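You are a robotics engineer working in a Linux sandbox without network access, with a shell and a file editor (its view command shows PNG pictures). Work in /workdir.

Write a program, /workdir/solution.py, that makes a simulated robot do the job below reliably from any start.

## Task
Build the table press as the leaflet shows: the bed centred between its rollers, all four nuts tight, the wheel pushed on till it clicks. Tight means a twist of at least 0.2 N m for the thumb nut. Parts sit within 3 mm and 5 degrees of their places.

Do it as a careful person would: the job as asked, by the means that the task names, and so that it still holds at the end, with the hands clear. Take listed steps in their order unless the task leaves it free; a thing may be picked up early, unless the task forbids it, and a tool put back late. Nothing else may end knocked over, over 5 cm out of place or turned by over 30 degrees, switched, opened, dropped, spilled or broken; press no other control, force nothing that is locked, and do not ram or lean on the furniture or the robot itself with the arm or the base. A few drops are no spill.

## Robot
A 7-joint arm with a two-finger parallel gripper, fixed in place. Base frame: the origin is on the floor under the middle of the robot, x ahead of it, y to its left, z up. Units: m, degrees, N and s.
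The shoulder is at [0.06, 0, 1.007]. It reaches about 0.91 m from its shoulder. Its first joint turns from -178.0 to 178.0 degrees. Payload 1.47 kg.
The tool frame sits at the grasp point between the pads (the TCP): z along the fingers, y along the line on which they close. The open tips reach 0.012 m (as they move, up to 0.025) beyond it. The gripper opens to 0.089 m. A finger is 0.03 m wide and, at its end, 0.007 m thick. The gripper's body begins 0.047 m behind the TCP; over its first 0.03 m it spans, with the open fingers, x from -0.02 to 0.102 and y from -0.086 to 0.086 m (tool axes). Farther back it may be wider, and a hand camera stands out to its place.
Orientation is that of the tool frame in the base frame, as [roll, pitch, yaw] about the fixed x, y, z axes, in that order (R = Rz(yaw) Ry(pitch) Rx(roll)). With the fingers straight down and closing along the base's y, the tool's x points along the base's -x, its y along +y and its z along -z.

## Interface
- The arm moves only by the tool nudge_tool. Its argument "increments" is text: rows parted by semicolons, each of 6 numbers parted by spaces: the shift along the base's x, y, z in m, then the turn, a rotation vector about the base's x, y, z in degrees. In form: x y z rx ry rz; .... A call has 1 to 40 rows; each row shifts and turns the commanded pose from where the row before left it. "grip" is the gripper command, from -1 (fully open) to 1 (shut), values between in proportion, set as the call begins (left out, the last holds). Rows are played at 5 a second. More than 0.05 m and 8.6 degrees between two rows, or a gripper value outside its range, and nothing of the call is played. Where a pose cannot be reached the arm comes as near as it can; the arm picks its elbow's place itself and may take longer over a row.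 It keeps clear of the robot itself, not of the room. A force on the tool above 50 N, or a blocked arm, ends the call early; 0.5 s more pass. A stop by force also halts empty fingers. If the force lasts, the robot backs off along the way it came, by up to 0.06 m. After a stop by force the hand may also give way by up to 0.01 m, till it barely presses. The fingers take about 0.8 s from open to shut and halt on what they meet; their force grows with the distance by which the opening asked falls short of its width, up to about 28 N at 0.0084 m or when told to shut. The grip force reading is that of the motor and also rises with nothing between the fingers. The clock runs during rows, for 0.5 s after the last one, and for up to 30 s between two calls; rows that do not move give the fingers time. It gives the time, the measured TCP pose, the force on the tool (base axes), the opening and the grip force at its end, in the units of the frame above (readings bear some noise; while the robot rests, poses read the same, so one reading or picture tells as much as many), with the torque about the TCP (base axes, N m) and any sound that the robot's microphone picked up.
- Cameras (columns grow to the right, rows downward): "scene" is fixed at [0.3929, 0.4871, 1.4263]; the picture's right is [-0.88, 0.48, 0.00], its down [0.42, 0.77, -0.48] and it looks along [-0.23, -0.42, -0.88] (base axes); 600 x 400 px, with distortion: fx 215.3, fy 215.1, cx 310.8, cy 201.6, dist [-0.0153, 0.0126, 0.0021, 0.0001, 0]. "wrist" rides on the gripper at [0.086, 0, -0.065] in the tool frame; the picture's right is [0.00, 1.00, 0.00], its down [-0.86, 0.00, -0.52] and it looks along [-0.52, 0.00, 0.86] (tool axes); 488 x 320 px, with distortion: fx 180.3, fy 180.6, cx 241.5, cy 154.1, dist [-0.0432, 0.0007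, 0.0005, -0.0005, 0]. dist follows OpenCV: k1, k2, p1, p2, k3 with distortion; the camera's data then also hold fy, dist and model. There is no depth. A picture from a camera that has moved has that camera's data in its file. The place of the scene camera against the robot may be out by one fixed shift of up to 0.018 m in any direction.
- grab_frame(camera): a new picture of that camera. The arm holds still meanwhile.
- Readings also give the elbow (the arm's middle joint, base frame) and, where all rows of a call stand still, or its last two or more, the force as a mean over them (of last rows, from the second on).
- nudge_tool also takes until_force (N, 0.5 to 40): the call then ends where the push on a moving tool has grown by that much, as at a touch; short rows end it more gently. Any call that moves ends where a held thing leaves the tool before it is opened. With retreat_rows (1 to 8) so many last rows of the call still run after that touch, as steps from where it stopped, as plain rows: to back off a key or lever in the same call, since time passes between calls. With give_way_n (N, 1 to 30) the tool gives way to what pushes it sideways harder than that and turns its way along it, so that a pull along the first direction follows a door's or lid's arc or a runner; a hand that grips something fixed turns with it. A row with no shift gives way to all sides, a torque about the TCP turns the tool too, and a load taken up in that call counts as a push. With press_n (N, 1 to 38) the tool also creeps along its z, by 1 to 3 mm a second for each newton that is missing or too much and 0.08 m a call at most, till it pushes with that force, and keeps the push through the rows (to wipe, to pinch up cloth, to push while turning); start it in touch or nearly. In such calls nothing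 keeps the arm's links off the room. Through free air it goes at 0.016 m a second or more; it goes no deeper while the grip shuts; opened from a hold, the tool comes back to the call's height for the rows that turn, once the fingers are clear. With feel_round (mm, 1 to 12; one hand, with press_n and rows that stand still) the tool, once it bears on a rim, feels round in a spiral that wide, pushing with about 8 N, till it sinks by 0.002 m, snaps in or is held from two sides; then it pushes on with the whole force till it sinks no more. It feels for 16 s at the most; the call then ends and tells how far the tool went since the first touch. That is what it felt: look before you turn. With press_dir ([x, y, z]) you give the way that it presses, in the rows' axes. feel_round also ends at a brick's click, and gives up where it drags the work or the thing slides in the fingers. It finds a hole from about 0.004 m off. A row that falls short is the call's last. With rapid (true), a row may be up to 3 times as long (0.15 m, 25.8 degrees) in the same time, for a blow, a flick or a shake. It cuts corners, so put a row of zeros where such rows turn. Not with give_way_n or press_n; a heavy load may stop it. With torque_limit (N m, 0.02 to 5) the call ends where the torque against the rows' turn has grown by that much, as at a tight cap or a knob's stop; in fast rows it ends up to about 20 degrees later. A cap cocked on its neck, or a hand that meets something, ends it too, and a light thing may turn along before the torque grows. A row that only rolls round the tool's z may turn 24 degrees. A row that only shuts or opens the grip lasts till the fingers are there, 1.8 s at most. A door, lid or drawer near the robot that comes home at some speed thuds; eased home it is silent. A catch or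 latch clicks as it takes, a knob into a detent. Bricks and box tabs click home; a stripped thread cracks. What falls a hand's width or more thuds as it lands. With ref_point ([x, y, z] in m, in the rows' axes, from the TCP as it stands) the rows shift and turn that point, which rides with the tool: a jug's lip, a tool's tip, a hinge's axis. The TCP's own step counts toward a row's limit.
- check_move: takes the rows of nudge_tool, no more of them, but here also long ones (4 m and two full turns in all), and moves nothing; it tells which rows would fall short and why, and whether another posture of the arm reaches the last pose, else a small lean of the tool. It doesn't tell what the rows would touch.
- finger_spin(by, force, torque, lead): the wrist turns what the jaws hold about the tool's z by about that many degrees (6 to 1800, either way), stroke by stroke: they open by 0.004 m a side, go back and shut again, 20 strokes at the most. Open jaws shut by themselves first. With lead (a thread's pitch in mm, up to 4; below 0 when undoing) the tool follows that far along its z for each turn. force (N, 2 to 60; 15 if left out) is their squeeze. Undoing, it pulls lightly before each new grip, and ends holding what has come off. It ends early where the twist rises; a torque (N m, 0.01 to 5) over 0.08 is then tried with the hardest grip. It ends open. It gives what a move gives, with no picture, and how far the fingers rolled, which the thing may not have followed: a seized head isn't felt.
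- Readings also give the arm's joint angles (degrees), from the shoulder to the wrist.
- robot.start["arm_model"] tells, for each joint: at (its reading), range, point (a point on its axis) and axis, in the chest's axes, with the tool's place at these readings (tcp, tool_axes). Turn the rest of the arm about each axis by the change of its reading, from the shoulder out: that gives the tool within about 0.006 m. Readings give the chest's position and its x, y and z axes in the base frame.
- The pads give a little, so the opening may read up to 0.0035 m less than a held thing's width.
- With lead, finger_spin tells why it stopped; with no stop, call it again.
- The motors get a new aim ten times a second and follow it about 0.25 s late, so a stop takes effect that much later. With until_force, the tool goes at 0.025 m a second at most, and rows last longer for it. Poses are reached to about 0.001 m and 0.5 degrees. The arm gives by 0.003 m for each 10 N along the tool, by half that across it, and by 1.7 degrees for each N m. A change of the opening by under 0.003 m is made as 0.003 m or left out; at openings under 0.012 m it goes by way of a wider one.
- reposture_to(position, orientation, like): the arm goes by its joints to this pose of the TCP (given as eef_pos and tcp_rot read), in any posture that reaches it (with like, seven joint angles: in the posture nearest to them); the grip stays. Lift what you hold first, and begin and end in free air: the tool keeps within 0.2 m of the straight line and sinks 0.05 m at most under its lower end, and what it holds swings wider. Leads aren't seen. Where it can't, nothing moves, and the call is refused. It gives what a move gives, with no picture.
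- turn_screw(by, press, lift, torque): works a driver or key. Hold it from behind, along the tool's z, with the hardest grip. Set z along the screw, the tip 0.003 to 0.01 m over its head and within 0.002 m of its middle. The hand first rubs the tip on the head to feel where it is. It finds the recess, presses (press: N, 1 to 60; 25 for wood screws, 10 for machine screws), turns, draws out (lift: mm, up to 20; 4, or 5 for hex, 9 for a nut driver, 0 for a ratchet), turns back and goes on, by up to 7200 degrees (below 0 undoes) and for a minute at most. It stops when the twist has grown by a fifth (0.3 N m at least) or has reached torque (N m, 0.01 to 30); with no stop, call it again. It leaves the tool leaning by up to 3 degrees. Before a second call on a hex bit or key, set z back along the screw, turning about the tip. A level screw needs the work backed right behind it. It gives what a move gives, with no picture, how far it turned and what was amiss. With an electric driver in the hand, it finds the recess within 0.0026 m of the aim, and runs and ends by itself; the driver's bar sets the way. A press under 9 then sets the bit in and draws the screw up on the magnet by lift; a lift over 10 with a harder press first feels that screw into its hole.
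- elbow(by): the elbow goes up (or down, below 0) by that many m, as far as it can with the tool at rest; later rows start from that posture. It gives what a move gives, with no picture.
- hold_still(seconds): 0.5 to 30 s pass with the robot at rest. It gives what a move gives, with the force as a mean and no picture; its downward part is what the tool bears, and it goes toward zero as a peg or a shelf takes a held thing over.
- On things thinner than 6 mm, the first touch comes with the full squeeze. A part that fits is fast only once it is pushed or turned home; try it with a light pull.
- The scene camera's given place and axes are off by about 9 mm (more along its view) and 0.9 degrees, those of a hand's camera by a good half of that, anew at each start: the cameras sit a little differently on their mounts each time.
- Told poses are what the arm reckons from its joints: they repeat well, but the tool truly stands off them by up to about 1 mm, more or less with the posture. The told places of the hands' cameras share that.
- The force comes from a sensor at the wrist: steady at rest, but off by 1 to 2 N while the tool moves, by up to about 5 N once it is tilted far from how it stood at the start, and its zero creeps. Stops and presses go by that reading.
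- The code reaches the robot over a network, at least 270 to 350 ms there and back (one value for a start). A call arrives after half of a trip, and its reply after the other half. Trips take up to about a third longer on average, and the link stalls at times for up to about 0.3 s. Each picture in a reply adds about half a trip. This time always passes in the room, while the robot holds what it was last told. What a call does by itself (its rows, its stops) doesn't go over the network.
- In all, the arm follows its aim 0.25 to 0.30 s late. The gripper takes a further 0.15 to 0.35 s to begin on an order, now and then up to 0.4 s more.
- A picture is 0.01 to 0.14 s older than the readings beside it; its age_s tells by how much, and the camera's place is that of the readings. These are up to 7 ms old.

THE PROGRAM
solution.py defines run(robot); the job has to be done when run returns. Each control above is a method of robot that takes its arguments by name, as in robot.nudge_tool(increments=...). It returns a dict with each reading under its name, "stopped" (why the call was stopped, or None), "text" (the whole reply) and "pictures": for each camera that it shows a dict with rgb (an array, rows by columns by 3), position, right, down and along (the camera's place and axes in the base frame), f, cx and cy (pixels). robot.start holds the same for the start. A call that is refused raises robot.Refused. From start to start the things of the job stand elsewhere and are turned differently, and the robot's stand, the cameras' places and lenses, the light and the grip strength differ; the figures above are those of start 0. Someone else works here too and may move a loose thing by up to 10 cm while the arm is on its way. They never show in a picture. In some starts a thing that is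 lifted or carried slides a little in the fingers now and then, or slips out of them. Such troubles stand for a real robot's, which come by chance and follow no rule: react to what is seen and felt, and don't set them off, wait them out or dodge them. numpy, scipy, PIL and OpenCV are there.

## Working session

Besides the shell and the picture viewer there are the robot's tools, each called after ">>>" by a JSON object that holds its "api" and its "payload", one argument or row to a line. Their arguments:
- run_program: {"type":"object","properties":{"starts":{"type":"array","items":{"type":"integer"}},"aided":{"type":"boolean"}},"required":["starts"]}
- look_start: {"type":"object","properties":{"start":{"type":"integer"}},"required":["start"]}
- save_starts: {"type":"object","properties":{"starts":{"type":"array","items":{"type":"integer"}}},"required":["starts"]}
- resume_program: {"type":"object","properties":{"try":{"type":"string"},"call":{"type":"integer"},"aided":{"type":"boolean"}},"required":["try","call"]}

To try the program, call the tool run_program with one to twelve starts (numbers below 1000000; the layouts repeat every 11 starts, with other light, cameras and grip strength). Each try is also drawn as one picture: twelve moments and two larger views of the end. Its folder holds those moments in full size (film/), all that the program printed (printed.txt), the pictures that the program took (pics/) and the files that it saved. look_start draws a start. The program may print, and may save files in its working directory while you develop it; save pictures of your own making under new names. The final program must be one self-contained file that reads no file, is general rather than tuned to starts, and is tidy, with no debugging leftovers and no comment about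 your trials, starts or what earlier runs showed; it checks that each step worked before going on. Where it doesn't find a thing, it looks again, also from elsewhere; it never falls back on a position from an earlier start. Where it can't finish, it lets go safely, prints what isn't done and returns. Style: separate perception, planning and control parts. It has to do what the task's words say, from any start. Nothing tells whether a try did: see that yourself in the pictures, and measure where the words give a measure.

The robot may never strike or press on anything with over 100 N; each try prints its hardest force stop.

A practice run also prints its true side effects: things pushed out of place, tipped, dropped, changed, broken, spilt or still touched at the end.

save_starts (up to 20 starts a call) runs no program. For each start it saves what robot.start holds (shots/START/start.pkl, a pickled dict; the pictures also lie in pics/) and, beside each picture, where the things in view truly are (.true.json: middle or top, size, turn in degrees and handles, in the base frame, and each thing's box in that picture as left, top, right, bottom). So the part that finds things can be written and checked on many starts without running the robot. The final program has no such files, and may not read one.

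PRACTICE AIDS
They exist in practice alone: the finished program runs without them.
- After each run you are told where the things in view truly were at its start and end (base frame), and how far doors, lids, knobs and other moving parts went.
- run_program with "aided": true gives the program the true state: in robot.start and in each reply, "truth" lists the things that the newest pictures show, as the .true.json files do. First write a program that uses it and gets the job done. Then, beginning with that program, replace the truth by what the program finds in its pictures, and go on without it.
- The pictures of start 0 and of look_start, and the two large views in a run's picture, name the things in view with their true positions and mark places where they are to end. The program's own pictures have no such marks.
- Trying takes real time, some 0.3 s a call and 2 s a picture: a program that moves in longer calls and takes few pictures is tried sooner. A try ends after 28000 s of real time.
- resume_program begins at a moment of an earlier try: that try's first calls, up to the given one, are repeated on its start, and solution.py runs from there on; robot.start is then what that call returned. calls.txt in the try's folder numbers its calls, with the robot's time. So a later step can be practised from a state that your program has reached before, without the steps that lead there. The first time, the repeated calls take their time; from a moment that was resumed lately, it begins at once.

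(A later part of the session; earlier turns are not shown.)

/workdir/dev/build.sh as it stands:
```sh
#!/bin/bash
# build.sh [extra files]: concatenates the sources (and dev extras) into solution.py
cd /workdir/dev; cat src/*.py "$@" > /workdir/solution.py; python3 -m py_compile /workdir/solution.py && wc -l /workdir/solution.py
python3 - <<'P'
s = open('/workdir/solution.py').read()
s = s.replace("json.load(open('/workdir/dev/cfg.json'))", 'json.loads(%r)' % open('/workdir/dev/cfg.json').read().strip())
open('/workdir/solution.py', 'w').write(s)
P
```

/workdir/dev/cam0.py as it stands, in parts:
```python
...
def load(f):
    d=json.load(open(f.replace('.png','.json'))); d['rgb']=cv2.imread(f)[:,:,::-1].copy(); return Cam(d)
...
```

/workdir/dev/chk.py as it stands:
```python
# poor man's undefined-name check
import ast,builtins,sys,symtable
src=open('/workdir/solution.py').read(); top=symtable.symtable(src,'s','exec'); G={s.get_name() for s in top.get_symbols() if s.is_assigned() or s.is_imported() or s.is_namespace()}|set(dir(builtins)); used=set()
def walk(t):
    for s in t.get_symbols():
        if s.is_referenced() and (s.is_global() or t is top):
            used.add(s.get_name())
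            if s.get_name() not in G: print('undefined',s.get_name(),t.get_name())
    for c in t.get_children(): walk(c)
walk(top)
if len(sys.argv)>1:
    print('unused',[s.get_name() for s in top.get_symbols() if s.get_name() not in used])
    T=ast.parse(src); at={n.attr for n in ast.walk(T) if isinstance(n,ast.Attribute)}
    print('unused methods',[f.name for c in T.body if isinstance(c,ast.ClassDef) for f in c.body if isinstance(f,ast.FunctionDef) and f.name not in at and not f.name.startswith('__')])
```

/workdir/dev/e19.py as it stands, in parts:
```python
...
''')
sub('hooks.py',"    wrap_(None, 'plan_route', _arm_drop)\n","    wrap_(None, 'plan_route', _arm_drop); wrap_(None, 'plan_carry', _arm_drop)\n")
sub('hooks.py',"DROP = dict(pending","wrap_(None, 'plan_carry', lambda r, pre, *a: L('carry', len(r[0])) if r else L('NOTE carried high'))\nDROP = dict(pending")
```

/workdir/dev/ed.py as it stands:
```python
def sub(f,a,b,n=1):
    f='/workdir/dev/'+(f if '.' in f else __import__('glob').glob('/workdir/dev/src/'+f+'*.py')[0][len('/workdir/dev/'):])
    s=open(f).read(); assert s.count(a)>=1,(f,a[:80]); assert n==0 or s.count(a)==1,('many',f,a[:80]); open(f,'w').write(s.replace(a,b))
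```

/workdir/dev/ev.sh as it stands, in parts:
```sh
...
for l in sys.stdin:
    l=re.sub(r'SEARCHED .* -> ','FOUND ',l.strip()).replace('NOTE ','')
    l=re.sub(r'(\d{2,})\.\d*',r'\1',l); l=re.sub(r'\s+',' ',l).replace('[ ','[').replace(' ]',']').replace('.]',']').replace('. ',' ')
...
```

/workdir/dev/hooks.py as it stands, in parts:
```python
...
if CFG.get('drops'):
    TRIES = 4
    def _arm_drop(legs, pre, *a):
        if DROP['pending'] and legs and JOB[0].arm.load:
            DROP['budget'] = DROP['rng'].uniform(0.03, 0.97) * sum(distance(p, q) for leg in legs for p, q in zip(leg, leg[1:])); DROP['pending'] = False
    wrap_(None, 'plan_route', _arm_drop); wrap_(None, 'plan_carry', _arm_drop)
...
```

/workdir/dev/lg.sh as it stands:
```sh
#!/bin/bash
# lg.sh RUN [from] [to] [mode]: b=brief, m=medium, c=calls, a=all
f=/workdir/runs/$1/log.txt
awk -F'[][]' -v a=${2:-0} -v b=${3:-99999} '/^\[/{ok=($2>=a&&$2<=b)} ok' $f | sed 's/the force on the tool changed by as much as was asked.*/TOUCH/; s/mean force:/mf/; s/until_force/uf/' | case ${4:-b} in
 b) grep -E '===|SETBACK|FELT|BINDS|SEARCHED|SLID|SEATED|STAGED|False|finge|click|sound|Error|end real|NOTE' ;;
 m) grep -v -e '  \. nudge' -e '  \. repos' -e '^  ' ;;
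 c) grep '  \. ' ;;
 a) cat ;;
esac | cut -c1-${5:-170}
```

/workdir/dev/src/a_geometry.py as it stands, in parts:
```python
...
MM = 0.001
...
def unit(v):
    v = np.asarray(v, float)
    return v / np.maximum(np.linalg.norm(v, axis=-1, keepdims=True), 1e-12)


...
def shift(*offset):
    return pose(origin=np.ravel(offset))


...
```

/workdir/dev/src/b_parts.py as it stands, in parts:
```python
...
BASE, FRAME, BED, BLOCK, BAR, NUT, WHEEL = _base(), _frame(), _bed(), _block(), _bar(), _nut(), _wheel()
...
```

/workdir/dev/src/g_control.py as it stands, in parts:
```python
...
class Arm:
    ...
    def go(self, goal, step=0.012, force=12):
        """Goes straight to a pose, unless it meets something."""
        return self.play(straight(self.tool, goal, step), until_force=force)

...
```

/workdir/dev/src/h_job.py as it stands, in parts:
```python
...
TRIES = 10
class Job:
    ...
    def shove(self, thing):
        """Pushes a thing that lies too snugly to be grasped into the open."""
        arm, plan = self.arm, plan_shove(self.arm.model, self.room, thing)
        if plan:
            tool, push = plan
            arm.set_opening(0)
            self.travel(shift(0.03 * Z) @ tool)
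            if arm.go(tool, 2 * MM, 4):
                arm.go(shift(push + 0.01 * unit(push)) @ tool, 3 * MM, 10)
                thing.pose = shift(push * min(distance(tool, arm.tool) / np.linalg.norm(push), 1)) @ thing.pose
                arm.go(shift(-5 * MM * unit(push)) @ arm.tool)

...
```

```bash
cd /workdir/dev; ./lg.sh 029_start9 0 9999 a 190 | sed 's/M \[[^]]*\]//' | tail -n +9 | head -42
```

```text
[265]   . nudge 17 {'uf': 12} t1069 [455.7 245.4 811.4] F [-0.5 -0.6  0.1]  w0.0 j3 33 j7 -162 
[266]   . nudge 16 {'uf': 4} t1073 [455.9 244.9 781.4] F [-0.7 -0.3  0.3]  w0.0 j3 24 j7 -172 
[267]   . nudge 28 {'uf': 10} t1080 [504.6 180.4 782.2] F [-2.   1.2  3.7]  w0.0 j3 22 j7 -159 
[268]   . nudge 2 {'uf': 12} t1081 [501.3 184.7 781.1] F [-0.7 -0.6  0.1]  w0.0 j3 22 j7 -160 
[268] SETBACK no grasp suits the bare roller
[269]   . nudge 1 {'grip': 0.798} t1083 [501.4 184.6 781.3] F [-0.7 -0.3  0.6]  w10.1 j3 22 j7 -158 mf [-0.82, -0.3, 0.52]
[270]   . nudge 11 {'uf': 12} t1086 [479.2 157.4 817.7] F [-0.8 -0.4  0.1]  w10.1 j3 22 j7 -146 
[271]   . nudge 7 {} t1088 [479.5 156.8 934.5] F [-0.7 -0.7  0.1]  w10.1 j3 21 j7 -107 
[272]   . nudge 25 {} t1094 [458.9 443.6 959.4] F [-0.6 -0.4  0.2]  w10.1 j3 22 j7 65 
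[273]   . nudge 1 {'grip': -1.0} t1096 [458.8 443.6 959.3] F [-0.6 -0.5  0.2]  w88.7 j3 22 j7 65 mf [-0.59, -0.48, 0.14]
[275]   . nudge 36 {} t1105 [424.8 456.5 959.3] F [-0.7 -0.5  0.2]  w88.7 j3 48 j7 -74 
[276]   . repos 1 {} t1107 [424.7 457.  999.5] F [-0.8 -0.4 -0.1]  w88.7 j3 2 j7 -88 
[277]   . nudge 5 {'uf': 12} t1110 [424.9 455.8 959.4] F [-0.8 -0.4  0.2]  w88.7 j3 2 j7 -88 
[278] follow v3,4 True [ 0.02 -0.16  0.15 -0.06  0.12 -0.04] z 739.8
[279]   . nudge 16 {} t1115 [558.  167.  932.5] F [-0.7 -0.1 -0.2]  w88.7 j3 -9 j7 -96 
[280]   . nudge 5 {'uf': 12} t1118 [558.1 167.4 861.9] F [-0.8 -0.4  0.2]  w88.7 j3 -12 j7 -93 
[282]   . nudge 17 {'uf': 12} t1123 [564.4 123.4 870.5] F [-0.7 -0.4  0.3]  w88.7 j3 -15 j7 -64 
[284]   . nudge 23 {'uf': 12} t1129 [599.1 138.5 864.4] F [-0.9 -0.5  0.4]  w88.7 j3 -27 j7 21 
[286]   . nudge 17 {'uf': 12} t1134 [566.8 131.3 870.3] F [-0.7 -0.3  0.2]  w88.7 j3 -44 j7 77 
[287] recognise bare roller True v5,6,7,8 score 0.54 at [580.2  135.15 763.84] up [ 0.   -0.01  1.  ] moved [13.25  7.94 -0.33] 
[287] recognise felted roller True v5,6,7,8 score 0.53 at [568.14 188.7  763.86] up [-0.    0.06  1.  ] moved [ 0.75  0.39 -0.76] 
[287] plan bare roller final cost 17.7 w32 tip [6. 0. 0.] lean 34/15 16.7s
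[288]   . nudge 1 {'grip': 0.1} t1162 [566.9 131.3 870.3] F [-0.6 -0.4  0.5]  w40.1 j3 -44 j7 77 mf [-0.7, -0.29, 0.43]
[289]   . nudge 17 {'uf': 12} t1166 [573.   97.3 825.6] F [-0.9 -0.5  0.5]  w40.1 j3 -27 j7 -13 
[290] still_there v9 [ 0.01 -0.47 -0.31 -0.   -0.15  0.09]
[291]   . nudge 3 {'uf': 6} t1168 [573.4 108.5 809.3] F [-0.6 -0.5  0.7]  w40.1 j3 -25 j7 -14 
[292]   . nudge 16 {'uf': 5} t1173 [573.5 123.5 783.8] F [-0.7 -1.3  2.5]  w40.5 j3 -23 j7 -16 
[293]   . nudge 1 {'grip': 1.0} t1174 [573.3 124.  784.2] F [-1.  -0.9  3.2]  w31.9 j3 -23 j7 -16 mf [-0.92, -1.29, 3.32]
[294]   . nudge 4 {} t1176 [573.3 124.  784.2] F [-1.1 -0.9  3.2]  w31.9 j3 -23 j7 -16 mf [-1.02, -0.94, 3.21]
[295]   . nudge 9 {'uf': 20} t1178 [573.1 124.1 813.7] F [-0.6 -0.5 -2.3]  w31.9 j3 -24 j7 -12 
[296] held v10 sup 0.64 n 148  d [-0.03 -0.01  0.02] [0.13 0.13 0.41]
[296] carry 56
[297]   . nudge 40 {'uf': 12} t1195 [485.  361.6 913.8] F [-0.7 -0.5 -2.4]  w31.9 j3 -17 j7 2 
[298]   . nudge 16 {'uf': 12} t1201 [441.1 445.  904.9] F [-0.7 -0.7 -2.1]  w31.9 j3 -16 j7 7 
[299] held v11 sup 0.73 n 149  d [ 0.16  0.05 -0.39] [0.07 0.26 0.32]
[299] follow v11 True [-0.02  0.44 -0.14 -0.04 -0.17 -0.06] z 739.7
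[299] refine side frame v11 sup 0.77 off [-0.61  0.25  1.  ] -> [-0.59  0.31  1.04] ang 0.3
[299] refine side frame v11 sup 0.77 off [0.07 0.04 0.61] -> [ 0.11 -0.06  0.61] ang 0.2
[300]   . nudge 10 {'uf': 4} t1204 [440.8 444.3 887.8] F [-0.9 -0.5 -2. ]  w31.9 j3 -16 j7 7 
[301] held v12 sup 0.73 n 148  d [ 0.05  0.08 -0.34] [0.05 0.22 0.32]
[301] follow v12 True [ 0.28  0.21  0.01  0.01  0.07 -0.02] z 739.7
[301] refine side frame v12 sup 0.77 off [-0.59  0.31  1.04] -> [-0.58  0.31  1.08] ang 0.3
```

```bash
cd /workdir/dev; python3 - <<'E'
from ed import sub
sub('h_', "arm.go(shift(-5 * MM * unit(push)) @ arm.tool)", "arm.go(shift(0.03 * Z - 0.01 * unit(push)) @ arm.tool)")
sub('hooks.py', "DROP['rng'].uniform(0.03, 0.97) *", "DROP['rng'].uniform(0.55 if JOB[0].arm.load.thing.part in (BLOCK, BAR, NUT, WHEEL) else 0.03, 0.99) *")
sub('hooks.py', "    TRIES = 4\n", "    TRIES = 6\n")
E
echo '{"drops": 3, "odds": {"0": 0.3, "1": 0.3, "2": 0.4, "3": 0.3, "4": 0.4, "9": 0.6, "10": 0.6, "11": 0.6, "12": 0.6}}' > cfg.json; ./build.sh hooks.py; python3 chk.py
```

```text
2732 /workdir/solution.py
```

>>> {"api": "run_program", "payload": {
  "starts": [0,1,3,4,5,7,8,10],
  "aided": true
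}}

```text
start 0: the program ran to its end; ended at 5194 s after 1447 calls; force stops 0; side effects: none; picture: runs/030_start0/film.png
truly, at the start (base frame, m): press base middle [0.414, 0.412, 0.805], turned -10.0 degrees; side frame middle [-0.025, 0.656, 0.785], turned 106.0 degrees; side frame middle [0.191, 0.697, 0.793], turned 138.0 degrees; bare roller middle [0.467, 0.104, 0.764], turned 46.0 degrees; felted roller middle [0.523, 0.147, 0.764], turned 46.0 degrees; press bed middle [0.211, 0.566, 0.772], turned -45.0 degrees; bearing block middle [0.39, 0.186, 0.759], turned 180.0 degrees; bridge bar middle [0.042, 0.528, 0.761], turned 25.0 degrees; bearing block middle [0.684, 0.336, 0.751], turned 110.0 degrees; bridge bar middle [0.335, 0.549, 0.761], turned -45.0 degrees; thumb nut middle [0.603, 0.278, 0.755], turned -44.0 degrees; thumb nut middle [0.551, 0.225, 0.755], turned -44.0 degrees; thumb nut middle [0.592, 0.167, 0.755], turned -44.0 degrees; thumb nut middle [0.642, 0.118, 0.755], turned -44.0 degrees; star wheel middle [0.676, 0.203, 0.765], turned -44.0 degrees; roller board middle [0.562, 0.172, 0.747], turned -44.0 degrees
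truly, at the end (base frame, m): press base middle [0.414, 0.412, 0.805], turned -10.0 degrees; side frame middle [0.474, 0.402, 0.801], turned 170.0 degrees; side frame middle [0.355, 0.423, 0.801], turned -10.0 degrees; felted roller middle [0.423, 0.411, 0.816], turned -100.0 degrees; press bed middle [0.415, 0.413, 0.806], turned 170.0 degrees; bearing block middle [0.349, 0.424, 0.834], turned 170.0 degrees; bridge bar middle [0.467, 0.471, 0.808], turned 144.0 degrees; bearing block middle [0.479, 0.401, 0.834], turned 170.0 degrees; bridge bar middle [0.349, 0.423, 0.859], turned -10.0 degrees; thumb nut middle [0.487, 0.442, 0.87], turned 86.0 degrees; thumb nut middle [0.472, 0.359, 0.87], turned 107.0 degrees; thumb nut middle [0.357, 0.465, 0.87], turned 19.0 degrees; thumb nut middle [0.342, 0.382, 0.87], turned -118.0 degrees; star wheel middle [0.509, 0.396, 0.816], turned -100.0 degrees; roller board middle [0.562, 0.172, 0.747], turned -44.0 degrees
Setback: the side frame slipped out of the fingers.
Setback: the felted roller slipped out of the fingers.
Setback: the bearing block slipped out of the fingers.
Setback: the bearing block slipped out of the fingers.
Setback: the bridge bar slipped out of the fingers.
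Setback: the bridge bar slipped out of the fingers.
Setback: the bridge bar slipped out of the fingers.
Setback: the fingers met something beside the bridge bar.
Setback: no grasp suits the bridge bar.
Setback: the fingers met something beside the bridge bar.
Setback: no grasp suits the bridge bar.
Setback: the fingers met something beside the bridge bar.
GAVE UP 8
Setback: the thumb nut slipped out of the fingers.
Setback: the thumb nut slipped out of the fingers.
Setback: the thumb nut slipped out of the fingers.
Setback: the thumb nut slipped out of the fingers.
Setback: the star wheel slipped out of the fingers.
BUILT

start 1: the program ran to its end; ended at 5356 s after 1520 calls; force stops 0; side effects: tp block1 was dropped, not set down; tp bridge0 was dropped, not set down; tp bridge1 was dropped, not set down; picture: runs/030_start1/film.png
truly, at the start (base frame, m): press base middle [0.382, 0.274, 0.805], turned -133.0 degrees; side frame middle [-0.022, 0.542, 0.785], turned -59.0 degrees; side frame middle [0.182, 0.764, 0.785], turned 34.0 degrees; bare roller middle [0.489, 0.041, 0.764], turned 45.0 degrees; felted roller middle [0.546, 0.083, 0.764], turned 45.0 degrees; press bed middle [0.211, 0.496, 0.772], turned -45.0 degrees; bearing block middle [0.374, 0.084, 0.752], turned 31.0 degrees; bridge bar middle [0.093, 0.377, 0.758], turned -123.0 degrees; bearing block middle [0.692, 0.237, 0.752], turned 66.0 degrees; bridge bar middle [0.354, 0.454, 0.759], turned 154.0 degrees; thumb nut middle [0.625, 0.191, 0.755], turned -168.0 degrees; thumb nut middle [0.59, 0.155, 0.755], turned 62.0 degrees; thumb nut middle [0.615, 0.103, 0.755], turned -45.0 degrees; thumb nut middle [0.665, 0.054, 0.755], turned -45.0 degrees; star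 wheel middle [0.699, 0.138, 0.765], turned -45.0 degrees; roller board middle [0.585, 0.108, 0.747], turned -45.0 degrees
truly, at the end (base frame, m): press base middle [0.382, 0.274, 0.805], turned -133.0 degrees; side frame middle [0.423, 0.319, 0.801], turned -133.0 degrees; side frame middle [0.341, 0.228, 0.801], turned 47.0 degrees; felted roller middle [0.376, 0.267, 0.816], turned 137.0 degrees; press bed middle [0.381, 0.274, 0.806], turned -133.0 degrees; bearing block middle [0.427, 0.323, 0.834], turned 48.0 degrees; bridge bar middle [0.338, 0.225, 0.859], turned -133.0 degrees; bearing block middle [0.337, 0.225, 0.834], turned 47.0 degrees; bridge bar middle [0.426, 0.323, 0.859], turned 47.0 degrees; thumb nut middle [0.306, 0.253, 0.87], turned 164.0 degrees; thumb nut middle [0.368, 0.197, 0.87], turned 8.0 degrees; thumb nut middle [0.457, 0.294, 0.87], turned 174.0 degrees; thumb nut middle [0.396, 0.351, 0.87], turned -105.0 degrees; star wheel middle [0.317, 0.203, 0.816], turned 137.0 degrees; roller board middle [0.585, 0.108, 0.747], turned -45.0 degrees; frame board middle [0.203, 0.504, 0.753], turned -45.0 degrees
Setback: the side frame slipped out of the fingers.
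Setback: the side frame slipped out of the fingers.
Setback: the bearing block slipped out of the fingers.
Setback: the bearing block does not come up as it should.
Setback: the bearing block slipped out of the fingers.
Setback: the bearing block slipped out of the fingers.
Setback: the bearing block does not go on to its seat.
Setback: the bridge bar slipped out of the fingers.
Setback: the bridge bar slipped out of the fingers.
Setback: the bridge bar slipped out of the fingers.
Setback: the thumb nut slipped out of the fingers.
Setback: the thumb nut slipped out of the fingers.
Setback: the star wheel slipped out of the fingers.
BUILT

start 3: the program ran to its end; ended at 7607 s after 2184 calls; force stops 0; side effects: none; picture: runs/030_start3/film.png
truly, at the start (base frame, m): press base middle [0.495, 0.33, 0.805], turned 47.0 degrees; side frame middle [0.157, 0.702, 0.785], turned -58.0 degrees; side frame middle [0.31, 0.682, 0.792], turned -69.0 degrees; bare roller middle [0.56, 0.041, 0.764], turned 45.0 degrees; felted roller middle [0.616, 0.083, 0.764], turned 45.0 degrees; press bed middle [0.267, 0.482, 0.772], turned -47.0 degrees; bearing block middle [0.593, 0.253, 0.751], turned 135.0 degrees; bridge bar middle [0.321, 0.327, 0.748], turned -44.0 degrees; bearing block middle [0.76, 0.279, 0.751], turned -118.0 degrees; bridge bar middle [0.419, 0.483, 0.761], turned 135.0 degrees; thumb nut middle [0.685, 0.217, 0.755], turned 50.0 degrees; thumb nut middle [0.645, 0.161, 0.755], turned -45.0 degrees; thumb nut middle [0.686, 0.103, 0.755], turned -45.0 degrees; thumb nut middle [0.735, 0.054, 0.755], turned -45.0 degrees; star wheel middle [0.77, 0.138, 0.765], turned -45.0 degrees; frame board middle [0.259, 0.49, 0.753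], turned -47.0 degrees
truly, at the end (base frame, m): press base middle [0.458, 0.31, 0.805], turned 75.0 degrees; side frame middle [0.442, 0.252, 0.801], turned 75.0 degrees; side frame middle [0.378, 0.652, 0.758], turned -138.0 degrees; bare roller middle [0.56, 0.041, 0.764], turned 45.0 degrees; felted roller middle [0.616, 0.083, 0.764], turned 45.0 degrees; press bed middle [0.266, 0.481, 0.772], turned -47.0 degrees; bearing block middle [0.441, 0.248, 0.782], turned 75.0 degrees; bridge bar middle [0.198, 0.622, 0.756], turned -61.0 degrees; bearing block middle [0.76, 0.279, 0.751], turned -118.0 degrees; bridge bar middle [0.441, 0.247, 0.859], turned -105.0 degrees; thumb nut middle [0.481, 0.236, 0.87], turned -77.0 degrees; thumb nut middle [0.434, 0.385, 0.87], turned 20.0 degrees; thumb nut middle [0.515, 0.363, 0.87], turned -143.0 degrees; thumb nut middle [0.4, 0.257, 0.87], turned -163.0 degrees; star wheel middle [0.77, 0.138, 0.765], turned -45.0 degrees; roller board middle [0.655, 0.108, 0.747], turned -45.0 degrees
Setback: the side frame slipped out of the fingers.
Setback: the side frame is not to be found.
Setback: the side frame is not to be seen on its seat.
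Setback: the side frame is not to be found.
Setback: the side frame is not to be found.
Setback: the side frame is not to be found.
Setback: the side frame is not to be found.
Setback: the side frame is not to be found.
Setback: the side frame is not to be found.
GAVE UP 1
Setback: the bearing block slipped out of the fingers.
Setback: the bearing block is not to be seen on its seat.
Setback: the bearing block has shifted in the fingers.
Setback: the bearing block is not to be seen on its seat.
Setback: the bearing block is not to be seen on its seat.
Setback: the bearing block is not to be seen on its seat.
GAVE UP 5
Setback: the bridge bar slipped out of the fingers.
Setback: the bridge bar slipped out of the fingers.
Setback: the fingers met something beside the bridge bar.
Setback: the bridge bar slipped out of the fingers.
Setback: the bridge bar slipped out of the fingers.
Setback: the bridge bar slipped out of the fingers.
Setback: the bridge bar slipped out of the fingers.
Setback: the fingers met something beside the bridge bar.
GAVE UP 8
Setback: the thumb nut slipped out of the fingers.
Setback: the thumb nut slipped out of the fingers.
Setback: the thumb nut is not to be seen on its seat.
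Setback: the fingers met something beside the thumb nut.
Setback: the thumb nut slipped out of the fingers.
Setback: the thumb nut slipped out of the fingers.
BUILT

start 4: the program ran to its end; ended at 5279 s after 1519 calls; force stops 0; side effects: tp bridge0 on the floor; picture: runs/030_start4/film.png
truly, at the start (base frame, m): press base middle [0.47, 0.348, 0.805], turned -122.0 degrees; side frame middle [0.029, 0.584, 0.785], turned -11.0 degrees; side frame middle [0.073, 0.696, 0.785], turned 47.0 degrees; bare roller middle [0.524, 0.076, 0.764], turned 45.0 degrees; felted roller middle [0.581, 0.119, 0.764], turned 45.0 degrees; press bed middle [0.247, 0.531, 0.772], turned -45.0 degrees; bearing block middle [0.582, 0.271, 0.759], turned -131.0 degrees; bridge bar middle [0.264, 0.407, 0.761], turned -45.0 degrees; bearing block middle [0.824, 0.332, 0.751], turned 110.0 degrees; bridge bar middle [0.392, 0.486, 0.758], turned 120.0 degrees; thumb nut middle [0.663, 0.25, 0.755], turned -45.0 degrees; thumb nut middle [0.61, 0.197, 0.755], turned -45.0 degrees; thumb nut middle [0.651, 0.139, 0.755], turned -45.0 degrees; thumb nut middle [0.7, 0.089, 0.755], turned -45.0 degrees; star wheel middle [0.735, 0.173, 0.765], turned -45.0 degrees
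truly, at the end (base frame, m): press base middle [0.47, 0.347, 0.805], turned -122.0 degrees; side frame middle [0.503, 0.399, 0.801], turned -122.0 degrees; side frame middle [0.438, 0.295, 0.801], turned 58.0 degrees; bare roller middle [0.471, 0.348, 0.778], turned -32.0 degrees; felted roller middle [0.466, 0.34, 0.816], turned -32.0 degrees; press bed middle [0.47, 0.347, 0.806], turned -122.0 degrees; bearing block middle [0.506, 0.404, 0.834], turned -122.0 degrees; bearing block middle [0.436, 0.291, 0.834], turned -122.0 degrees; bridge bar middle [0.505, 0.403, 0.859], turned 58.0 degrees; thumb nut middle [0.469, 0.426, 0.87], turned 177.0 degrees; thumb nut middle [0.471, 0.269, 0.87], turned -79.0 degrees; thumb nut middle [0.4, 0.314, 0.87], turned -140.0 degrees; thumb nut middle [0.541, 0.381, 0.87], turned -155.0 degrees; star wheel middle [0.42, 0.266, 0.816], turned -32.0 degrees; roller board middle [0.623, 0.147, 0.747], turned -45.0 degrees; frame board middle [0.238, 0.54, 0.753], turned -45.0 degrees
Setback: the bare roller slipped out of the fingers.
Setback: the bearing block slipped out of the fingers.
Setback: the bearing block slipped out of the fingers.
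Setback: the fingers missed the bearing block.
Setback: the bridge bar slipped out of the fingers.
Setback: the bridge bar slipped out of the fingers.
Setback: no grasp suits the bridge bar.
Setback: no grasp suits the bridge bar.
Setback: no grasp suits the bridge bar.
Setback: no grasp suits the bridge bar.
Setback: no grasp suits the bridge bar.
GAVE UP 8
Setback: the thumb nut slipped out of the fingers.
Setback: the thumb nut slipped out of the fingers.
Setback: the thumb nut slipped out of the fingers.
Setback: the fingers met something beside the thumb nut.
Setback: the fingers met something beside the thumb nut.
Setback: the fingers met something beside the thumb nut.
Setback: the thumb nut slipped out of the fingers.
Setback: the thumb nut is not to be seen on its seat.
Setback: the star wheel slipped out of the fingers.
Setback: the star wheel slipped out of the fingers.
BUILT

start 5: the program ran to its end; ended at 4824 s after 1370 calls; force stops 0; side effects: tp block0 on the floor; picture: runs/030_start5/film.png
truly, at the start (base frame, m): press base middle [0.454, 0.394, 0.805], turned -142.0 degrees; side frame middle [0.037, 0.673, 0.789], turned -176.0 degrees; side frame middle [0.217, 0.778, 0.791], turned 115.0 degrees; bare roller middle [0.489, 0.112, 0.764], turned 45.0 degrees; felted roller middle [0.546, 0.154, 0.764], turned 45.0 degrees; press bed middle [0.194, 0.564, 0.772], turned -44.0 degrees; bearing block middle [0.639, 0.046, 0.759], turned 128.0 degrees; bridge bar middle [0.214, 0.441, 0.761], turned -44.0 degrees; bearing block middle [0.731, 0.366, 0.751], turned -137.0 degrees; bridge bar middle [0.34, 0.532, 0.76], turned 6.0 degrees; thumb nut middle [0.621, 0.267, 0.755], turned 75.0 degrees; thumb nut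 middle [0.574, 0.232, 0.755], turned -45.0 degrees; thumb nut middle [0.615, 0.174, 0.755], turned -45.0 degrees; thumb nut middle [0.665, 0.125, 0.755], turned -45.0 degrees; star wheel middle [0.699, 0.209, 0.765], turned -45.0 degrees
truly, at the end (base frame, m): press base middle [0.454, 0.394, 0.805], turned -142.0 degrees; side frame middle [0.407, 0.356, 0.801], turned 39.0 degrees; side frame middle [0.502, 0.432, 0.801], turned -141.0 degrees; felted roller middle [0.448, 0.388, 0.816], turned -51.0 degrees; press bed middle [0.455, 0.394, 0.806], turned -139.0 degrees; bridge bar middle [0.403, 0.353, 0.859], turned -141.0 degrees; bearing block middle [0.506, 0.436, 0.834], turned -141.0 degrees; bridge bar middle [0.506, 0.436, 0.859], turned -141.0 degrees; thumb nut middle [0.376, 0.386, 0.87], turned -113.0 degrees; thumb nut middle [0.429, 0.32, 0.87], turned -23.0 degrees; thumb nut middle [0.48, 0.468, 0.87], turned -143.0 degrees; thumb nut middle [0.532, 0.402, 0.87], turned -148.0 degrees; star wheel middle [0.379, 0.334, 0.816], turned 129.0 degrees; roller board middle [0.585, 0.179, 0.747], turned -45.0 degrees
Setback: the side frame slipped out of the fingers.
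Setback: the felted roller slipped out of the fingers.
Setback: the bearing block slipped out of the fingers.
Setback: the bearing block slipped out of the fingers.
Setback: no grasp suits the bearing block.
Setback: no grasp suits the bearing block.
Setback: the fingers missed the bearing block.
Setback: no grasp suits the bearing block.
Setback: no grasp suits the bearing block.
GAVE UP 6
Setback: the bridge bar slipped out of the fingers.
Setback: the bridge bar slipped out of the fingers.
Setback: the thumb nut slipped out of the fingers.
Setback: the thumb nut slipped out of the fingers.
Setback: the star wheel slipped out of the fingers.
BUILT

start 7: the program ran to its end; ended at 4899 s after 1375 calls; force stops 0; side effects: tp block0 on the floor; picture: runs/030_start7/film.png
truly, at the start (base frame, m): press base middle [0.372, 0.358, 0.805], turned 41.0 degrees; side frame middle [-0.052, 0.589, 0.785], turned -101.0 degrees; side frame middle [0.131, 0.833, 0.785], turned 124.0 degrees; bare roller middle [0.437, 0.082, 0.764], turned 44.0 degrees; felted roller middle [0.495, 0.124, 0.764], turned 44.0 degrees; press bed middle [0.176, 0.531, 0.772], turned -45.0 degrees; bearing block middle [0.52, 0.25, 0.759], turned -3.0 degrees; bridge bar middle [0.142, 0.315, 0.748], turned -126.0 degrees; bearing block middle [0.709, 0.357, 0.751], turned -56.0 degrees; bridge bar middle [0.329, 0.528, 0.761], turned 120.0 degrees; thumb nut middle [0.578, 0.253, 0.755], turned -46.0 degrees; thumb nut middle [0.527, 0.177, 0.755], turned 56.0 degrees; thumb nut middle [0.582, 0.132, 0.755], turned 43.0 degrees; thumb nut middle [0.613, 0.092, 0.755], turned -46.0 degrees; star wheel middle [0.649, 0.176, 0.765], turned -46.0 degrees; frame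 board middle [0.167, 0.54, 0.753], turned -45.0 degrees
truly, at the end (base frame, m): press base middle [0.344, 0.327, 0.805], turned 16.0 degrees; side frame middle [0.286, 0.31, 0.801], turned 17.0 degrees; side frame middle [0.402, 0.345, 0.801], turned -164.0 degrees; felted roller middle [0.353, 0.33, 0.816], turned 107.0 degrees; press bed middle [0.344, 0.327, 0.806], turned -164.0 degrees; bridge bar middle [0.407, 0.346, 0.859], turned -164.0 degrees; bearing block middle [0.28, 0.308, 0.834], turned 17.0 degrees; bridge bar middle [0.281, 0.309, 0.859], turned -164.0 degrees; thumb nut middle [0.419, 0.305, 0.87], turned 49.0 degrees; thumb nut middle [0.396, 0.386, 0.87], turned 164.0 degrees; thumb nut middle [0.269, 0.349, 0.87], turned 14.0 degrees; thumb nut middle [0.293, 0.269, 0.87], turned -151.0 degrees; star wheel middle [0.436, 0.356, 0.816], turned -73.0 degrees; roller board middle [0.534, 0.148, 0.747], turned -46.0 degrees; press leaflet middle [0.526, 0.572, 0.873], turned -44.0 degrees
Setback: the side frame slipped out of the fingers.
Setback: the side frame is not to be seen on its seat.
Setback: the bearing block slipped out of the fingers.
Setback: no grasp suits the bearing block.
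Setback: no grasp suits the bearing block.
Setback: no grasp suits the bearing block.
Setback: no grasp suits the bearing block.
Setback: no grasp suits the bearing block.
Setback: no grasp suits the bearing block.
GAVE UP 6
Setback: the bridge bar slipped out of the fingers.
Setback: the bridge bar slipped out of the fingers.
Setback: the thumb nut slipped out of the fingers.
Setback: the thumb nut slipped out of the fingers.
Setback: the star wheel slipped out of the fingers.
BUILT

start 8: the program ran to its end; ended at 4572 s after 1346 calls; force stops 0; side effects: none; picture: runs/030_start8/film.png
truly, at the start (base frame, m): press base middle [0.499, 0.431, 0.805], turned -134.0 degrees; side frame middle [0.037, 0.66, 0.785], turned -124.0 degrees; side frame middle [0.189, 0.656, 0.793], turned 98.0 degrees; bare roller middle [0.548, 0.118, 0.764], turned 44.0 degrees; felted roller middle [0.605, 0.16, 0.764], turned 44.0 degrees; press bed middle [0.28, 0.561, 0.772], turned -46.0 degrees; bearing block middle [0.637, 0.021, 0.759], turned -70.0 degrees; bridge bar middle [0.285, 0.403, 0.761], turned 124.0 degrees; bearing block middle [0.774, 0.407, 0.751], turned -5.0 degrees; bridge bar middle [0.403, 0.541, 0.761], turned -46.0 degrees; thumb nut middle [0.688, 0.29, 0.755], turned -46.0 degrees; thumb nut middle [0.635, 0.237, 0.755], turned -46.0 degrees; thumb nut middle [0.675, 0.179, 0.755], turned -46.0 degrees; thumb nut middle [0.724, 0.129, 0.755], turned -46.0 degrees; star wheel middle [0.759, 0.212, 0.765], turned -46.0 degrees
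truly, at the end (base frame, m): press base middle [0.499, 0.431, 0.805], turned -134.0 degrees; side frame middle [0.457, 0.387, 0.801], turned 46.0 degrees; side frame middle [0.542, 0.475, 0.801], turned -134.0 degrees; felted roller middle [0.494, 0.425, 0.816], turned -44.0 degrees; press bed middle [0.5, 0.432, 0.806], turned -134.0 degrees; bearing block middle [0.454, 0.383, 0.834], turned -134.0 degrees; bridge bar middle [0.454, 0.384, 0.859], turned -134.0 degrees; bearing block middle [0.546, 0.479, 0.834], turned 46.0 degrees; bridge bar middle [0.545, 0.48, 0.859], turned 46.0 degrees; thumb nut middle [0.483, 0.355, 0.87], turned 148.0 degrees; thumb nut middle [0.423, 0.413, 0.87], turned 163.0 degrees; thumb nut middle [0.575, 0.45, 0.869], turned -80.0 degrees; thumb nut middle [0.515, 0.508, 0.87], turned 131.0 degrees; star wheel middle [0.433, 0.362, 0.816], turned 136.0 degrees; roller board middle [0.645, 0.184, 0.747], turned -46.0 degrees; frame board middle [0.272, 0.569, 0.753], turned -46.0 degrees
Setback: the side frame slipped out of the fingers.
Setback: the bare roller slipped out of the fingers.
Setback: the felted roller slipped out of the fingers.
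Setback: the bearing block slipped out of the fingers.
Setback: the bearing block slipped out of the fingers.
Setback: the bearing block does not come up as it should.
Setback: the bridge bar slipped out of the fingers.
Setback: the bridge bar has been moved.
Setback: no grasp suits the bridge bar.
Setback: the bridge bar slipped out of the fingers.
Setback: the thumb nut slipped out of the fingers.
Setback: the thumb nut slipped out of the fingers.
Setback: the nut has come off its stud.
Setback: the thumb nut slipped out of the fingers.
Setback: the star wheel slipped out of the fingers.
BUILT

start 10: the program ran to its end; ended at 4389 s after 1291 calls; force stops 0; side effects: none; picture: runs/030_start10/film.png
truly, at the start (base frame, m): press base middle [0.463, 0.319, 0.805], turned -44.0 degrees; side frame middle [0.256, 0.622, 0.793], turned -23.0 degrees; side frame middle [0.102, 0.634, 0.785], turned 144.0 degrees; bare roller middle [0.524, 0.006, 0.764], turned 45.0 degrees; felted roller middle [0.581, 0.048, 0.764], turned 45.0 degrees; press bed middle [0.241, 0.448, 0.772], turned -42.0 degrees; bearing block middle [0.565, 0.171, 0.759], turned -45.0 degrees; bridge bar middle [0.266, 0.293, 0.761], turned -58.0 degrees; bearing block middle [0.834, 0.162, 0.751], turned -149.0 degrees; bridge bar middle [0.406, 0.492, 0.761], turned -147.0 degrees; thumb nut middle [0.663, 0.179, 0.755], turned -45.0 degrees; thumb nut middle [0.61, 0.126, 0.755], turned -45.0 degrees; thumb nut middle [0.651, 0.068, 0.755], turned -45.0 degrees; thumb nut middle [0.719, 0.015, 0.755], turned -16.0 degrees; star wheel middle [0.735, 0.103, 0.765], turned -45.0 degrees; roller board middle [0.62, 0.073, 0.747], turned -45.0 degrees
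truly, at the end (base frame, m): press base middle [0.463, 0.319, 0.805], turned -44.0 degrees; side frame middle [0.419, 0.361, 0.801], turned -43.0 degrees; side frame middle [0.507, 0.277, 0.801], turned 136.0 degrees; felted roller middle [0.469, 0.313, 0.816], turned 46.0 degrees; press bed middle [0.463, 0.32, 0.806], turned -44.0 degrees; bearing block middle [0.415, 0.365, 0.834], turned -43.0 degrees; bridge bar middle [0.511, 0.274, 0.859], turned -44.0 degrees; bearing block middle [0.511, 0.274, 0.834], turned 136.0 degrees; bridge bar middle [0.415, 0.365, 0.859], turned -44.0 degrees; thumb nut middle [0.482, 0.243, 0.87], turned -119.0 degrees; thumb nut middle [0.54, 0.304, 0.87], turned 112.0 degrees; thumb nut middle [0.444, 0.395, 0.87], turned 110.0 degrees; thumb nut middle [0.386, 0.334, 0.87], turned 29.0 degrees; star wheel middle [0.533, 0.253, 0.816], turned -134.0 degrees; frame board middle [0.232, 0.456, 0.753], turned -42.0 degrees; roller board middle [0.62, 0.073, 0.747], turned -45.0 degrees
Setback: the side frame slipped out of the fingers.
Setback: the bearing block slipped out of the fingers.
Setback: the bearing block slipped out of the fingers.
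Setback: the bridge bar slipped out of the fingers.
Setback: the bridge bar slipped out of the fingers.
Setback: the thumb nut slipped out of the fingers.
Setback: the thumb nut slipped out of the fingers.
Setback: the thumb nut slipped out of the fingers.
Setback: the star wheel slipped out of the fingers.
BUILT
```

```bash
cd /workdir/dev; for s in 1 4 5 7; do echo "== $s"; ./lg.sh 030_start$s 0 99999 m 400 | grep -E "DROP|SETBACK|SEARCHED|STAGED|GAVE|Error|SEATED|shove|=== seat" | awk '/=== seat/{k=$4; next} k>=5 && k<=8' | sed 's/NOTE //; s/bearing //g; s/bridge //g; s/SEARCHED .* -> /FOUND /; s/  */ /g; s/\([0-9]\{2,\}\)\.[0-9]*/\1/g; s/ tip \[[^]]*\]//' | cut -c1-150 | grep -v "slipped out"; done
```

```text
== 1
[416] DROP block at [433 326 878] in base [-73 1. 139]
[426] SETBACK the block is not to be seen on its seat
[448] FOUND block [421 316 841] up [-0.83 0. 0.55] score 0.54 TRUE d[0 1 0] tilt 58
[464] plan block STAGED cost 2.9 w22 lean 18/38 12s
[478] SETBACK the block does not come up as it should
[496] plan block STAGED cost 5.6 w22 lean 31/60 21s
[556] SEATED block [ 0.4 -0.1 1.5] ang 3.8
[574] DROP block at [343 196 898] in base [ 83 23 158]
[610] FOUND block [297 181 752 ] up [ 1. 0. -0.] score 0.54 TRUE d[ 0 1 -1] tilt 90
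[627] plan block STAGED cost 1.2 w22 lean 0/0 48s
[663] FOUND block [387 124 751] up [-0. 1. -0.] score 0.56 TRUE d[0 0 0] tilt 90
[679] plan block STAGED cost 1.2 w23 lean 0/0 56s
[779] SETBACK the block does not go on to its seat
[845] SEATED block [ 0.3 -1.3 1.2] ang 2.3
[863] DROP bar at [422 394 902] in base [-116 -52 163]
[887] FOUND bar [558 358 748] up [ 1. 0. -0.] score 0.50 TRUE d[0 1 0] tilt 90
[900] plan bar STAGED cost 0.9 w26 lean 2/0 5.6s
[958] SEATED bar [-0.3 -0.3 0.5] ang 1.5
[975] DROP bar at [287 273 898] in base [ 64 -71 158]
[999] FOUND bar [251 304 748] up [ 1. -0. 0.] score 0.61 TRUE d[0 1 0] tilt 90
[1010] plan bar STAGED cost 1.7 w26 lean 2/0 13s
[1044] FOUND bar [596 -12 755] up [-1. 0. 0.01] score 0.56 TRUE d[0 1 0] tilt 90
[1094] SEATED bar [-0.6 -0.1 -0.6] ang 1.7
== 4
[252] DROP block at [597 396 865] in base [-109 83 125]
[280] FOUND thumb nut [566 440 753] up [ 0.42 -0.05 0.9 ] score 0.45 TRUE d[ 97 -190 2] tilt 0
[328] plan block STAGED cost 6.4 w22 lean 9/45 9.6s
[405] SEATED block [-1. 0.6 0.9] ang 1.8
[414] plan block STAGED cost 4.3 w28 lean 30/30 3.4s
[424] DROP block at [598 110 781] in base [132 236 42]
[452] FOUND block [595 102 762] up [-0.79 -0. 0.61] score 0.53 TRUE d[ 0 0 -1] tilt 49
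[478] SETBACK the fingers missed the block
[500] plan block STAGED cost 5.8 w22 lean 30/60 18s
[556] SEATED block [0.4 0.6 0.7] ang 2.9
[573] DROP bar at [502 446 898] in base [-101 -25 158]
[600] FOUND bar [515 449 752] up [-0. 0. 1.] score 0.57 TRUE d[ 0 -1 0] tilt 0
[639] SEATED bar [-0. 0.4 0.8] ang 0.7
[656] DROP bar at [372 292 902] in base [ 99 -53 162]
[705] FOUND bar [509 407 772] up [ 0.77 -0.64 0.07] score 0.30 TRUE d[-5 -4 87] tilt 0
[724] plan bar STAGED None 7.7s
[724] shove bar None
[724] SETBACK no grasp suits the bar
[758] FOUND bar [501 413 752] up [-0.95 0.05 0.31] score 0.52 TRUE d[ 4 -10 106] tilt 0
[758] plan bar STAGED None 9.9s
[758] shove bar None
[758] SETBACK no grasp suits the bar
[792] FOUND bar [501 410 751] up [0.9 0.22 0.38] score 0.31 TRUE d[ 4 -8 107] tilt 0
[792] plan bar STAGED None 9.1s
[792] shove bar None
[792] SETBACK no grasp suits the bar
[810] plan bar STAGED None 4.6s
[810] shove bar None
[810] SETBACK no grasp suits the bar
[828] plan bar STAGED None 4.0s
[828] shove bar None
[828] SETBACK no grasp suits the bar
[829] SETBACK 6 tries in a row have failed
[829] GAVE UP 8 bar
== 5
[347] plan block STAGED cost 1.0 w22 lean 15/15 30s
[358] DROP block at [333 311 802] in base [146 -12 62]
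[391] FOUND block [318 323 750] up [ 0. -0. 1.] score 0.60 TRUE d[1 0 0] tilt 0
[433] SEATED block [-0.4 -1. 1.9] ang 3.4
[452] DROP block at [396 329 901] in base [ 87 14 160]
[479] FOUND thumb nut [405 429 746] up [0.52 0.42 0.74] score 0.55 TRUE d[ 169 -198 8] tilt 0
[520] plan block STAGED None 37s
[520] shove block None
[520] SETBACK no grasp suits the block
[534] plan block STAGED None 31s
[534] shove block None
[534] SETBACK no grasp suits the block
[565] SETBACK the fingers missed the block
[593] plan block STAGED None 20s
[593] shove block None
[593] SETBACK no grasp suits the block
[607] plan block STAGED None 18s
[607] shove block None
[607] SETBACK no grasp suits the block
[608] SETBACK 6 tries in a row have failed
[608] GAVE UP 6 block
[624] DROP bar at [433 500 870] in base [-51 -95 130]
[650] FOUND bar [424 540 753] up [-0. -0. -1.] score 0.64 TRUE d[-83 -9 38] tilt 9
[663] plan bar STAGED cost 3.2 w16 lean 15/60 17s
[689] plan bar STAGED cost 6.2 w16 lean 60/60 6.3s
[750] SEATED bar [-0.4 0.3 0. ] ang 1.1
[767] DROP bar at [330 352 861] in base [123 -45 121]
[798] FOUND bar [336 352 752] up [0. 0. 1.] score 0.62 TRUE d[0 0 0] tilt 0
[844] SEATED bar [-0.3 -1.2 -0.1] ang 0.7
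== 7
[472] FOUND thumb nut [462 214 755] up [-0. 0. 1.] score 0.68 TRUE d[ 0 0 -1] tilt 0
[497] DROP block at [290 240 900] in base [-76 -70 161]
[560] SETBACK the arm fell short
[573] SETBACK no clear way for the hand
[589] SETBACK the arm fell short
[590] SETBACK the robot refused a move (it found no way there; nothing moved)
[591] SETBACK the arm fell short
[611] SETBACK no clear way for the hand
[619] FOUND block [965 97 760] up [ 0.98 -0.02 0.19] score 0.46 TRUE d[-257 259 -9] tilt 0
[635] plan block STAGED cost 2.9 w31 lean 15/15 7.8s
[688] SEATED block [0.7 0. 0.8] ang 1.2
[695] plan block STAGED None 2.0s
[695] shove block None
[695] SETBACK no grasp suits the block
[709] plan block STAGED None 2.5s
[709] shove block None
[709] SETBACK no grasp suits the block
[723] plan block STAGED None 7.0s
[723] shove block None
[723] SETBACK no grasp suits the block
[737] plan block STAGED None 2.1s
[737] shove block None
[737] SETBACK no grasp suits the block
[751] plan block STAGED None 4.5s
[751] shove block None
[751] SETBACK no grasp suits the block
[765] plan block STAGED None 4.3s
[765] shove block None
[765] SETBACK no grasp suits the block
[766] SETBACK 6 tries in a row have failed
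[766] GAVE UP 6 block
[775] plan bar STAGED cost 2.8 w26 lean 0/0 14s
[791] DROP bar at [610 -29 779] in base [ 158 -416 40]
[815] FOUND bar [614 -20 747] up [1. 0. 0.] score 0.53 TRUE d[1 0 0] tilt 90
[855] SEATED bar [ 0.6 0. -0.4] ang 0.4
[875] DROP bar at [446 340 884] in base [101 -16 145]
[902] FOUND bar [459 254 755] up [-1. 0. 0.] score 0.49 TRUE d[0 0 0] tilt 90
[917] plan bar STAGED cost 1.5 w26 lean 0/0 9.4s
[972] SEATED bar [-0.2 0.2 -0. ] ang 0.8
```

```bash
cd /workdir/dev; ls ../runs/030_start1 | head -30 | tr '\n' ' '; ./lg.sh 030_start3 60 260 m 260 | grep -E "DROP|SETBACK|SEARCHED|sightings|recognise|NOTE" | head -24; for s in 0 1 3 4 5 7 8 10; do echo -n "$s: "; grep "NOTE DROP" ../runs/030_start$s/log.txt | sed 's/.*DROP //; s/ at.*in base//; s/\[ */[/' | awk '{gsub(/[.\]]/,"",$NF); printf "%s %s; ", ($2 ~ /^\[/ ? $1 : $2), $NF}'; echo; done
```

```text
calls.txt film film.png log.txt pics printed.txt solution.py state0.pkl state1.pkl state10.pkl state11.pkl state12.pkl state13.pkl state2.pkl state3.pkl state4.pkl state5.pkl state6.pkl state7.pkl state8.pkl state9.pkl views.pkl [69] sightings v20,21,22,23,24 [386.57 595.11 740.  ] 0.16 0.45 [380 654 748] | 0.43 [379 653 758] | 0.43 [379 653 758] | 0.41 [380 654 748] | 0.39 [379 654 750]
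[77] recognise side frame False v25,26,27,28 score -0.55 at [379.52 653.76 747.58] up [-0.99  0.01  0.11] moved [0. 0. 0.] TRUE d[-2 -2 10] tilt 84
[85] recognise side frame False v29,30,31,32 score -0.81 at [337.48 698.64 749.96] up [-1.    0.05  0.08] moved [0. 0. 0.] TRUE d[ 41 -47   8] tilt 84
[106] sightings v37,38,39,40,41 [386.57 595.11 740.  ] 0.45 0.44 [379 654 748]
[120] SETBACK no clear way for the hand
[132] sightings v49,50,51,52,53 [386.57 595.11 740.  ] 1.2 0.50 [380 654 748] | 0.49 [380 654 748] | 0.47 [378 653 758] | 0.47 [378 653 758] | 0.45 [380 654 748]
[153] SETBACK no clear way for the hand
[155] SETBACK no clear way for the hand
[175] sightings v65,66,67,68,69 [386.57 595.11 740.  ] 1.2 0.50 [380 654 748] | 0.49 [379 654 749] | 0.49 [380 654 748] | 0.46 [379 653 758] | 0.46 [379 653 758]
[175] SETBACK the side frame is not to be found
[190] recognise side frame True v72,73,74 score 0.67 at [157.   701.81 785.34] up [-0. -0.  1.] moved [-0.77 -0.7  -0.01] TRUE d[0 0 0] tilt 0
[211] NOTE drag [-45.   0.   0.  -0.   0.  27.]
[222] SETBACK the side frame is not to be seen on its seat
[237] recognise side frame True v83,84,85,86 score 0.66 at [443.91 248.19 801.65] up [ 0. -0.  1.] moved [-11.91  37.    -2.29] TRUE d[ 0  0 -1] tilt 0
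0: frame 67; roller 105; block 110; block 96; bar 150; bar 162; nut 74; nut 108; nut 45; nut 72; wheel 82; 
1: frame 146; frame 157; block 139; block 158; bar 163; bar 158; wheel 158; 
3: block 101; bar 54; bar 27; nut 52; nut 117; nut 153; 
4: roller 165; block 125; block 42; bar 158; bar 162; nut 81; nut 159; wheel 78; 
5: frame 107; roller 159; block 62; block 160; bar 130; bar 121; nut 155; nut 125; wheel 111; 
7: frame 195; block 161; bar 40; bar 145; nut 106; nut 84; wheel 75; 
8: frame 92; roller 72; roller 166; block 34; block 110; bar 149; bar 148; nut 115; nut 95; nut 107; wheel 83; 
10: frame 96; block 95; block 39; bar 162; bar 77; nut 94; nut 70; nut 67; wheel 66; 
```

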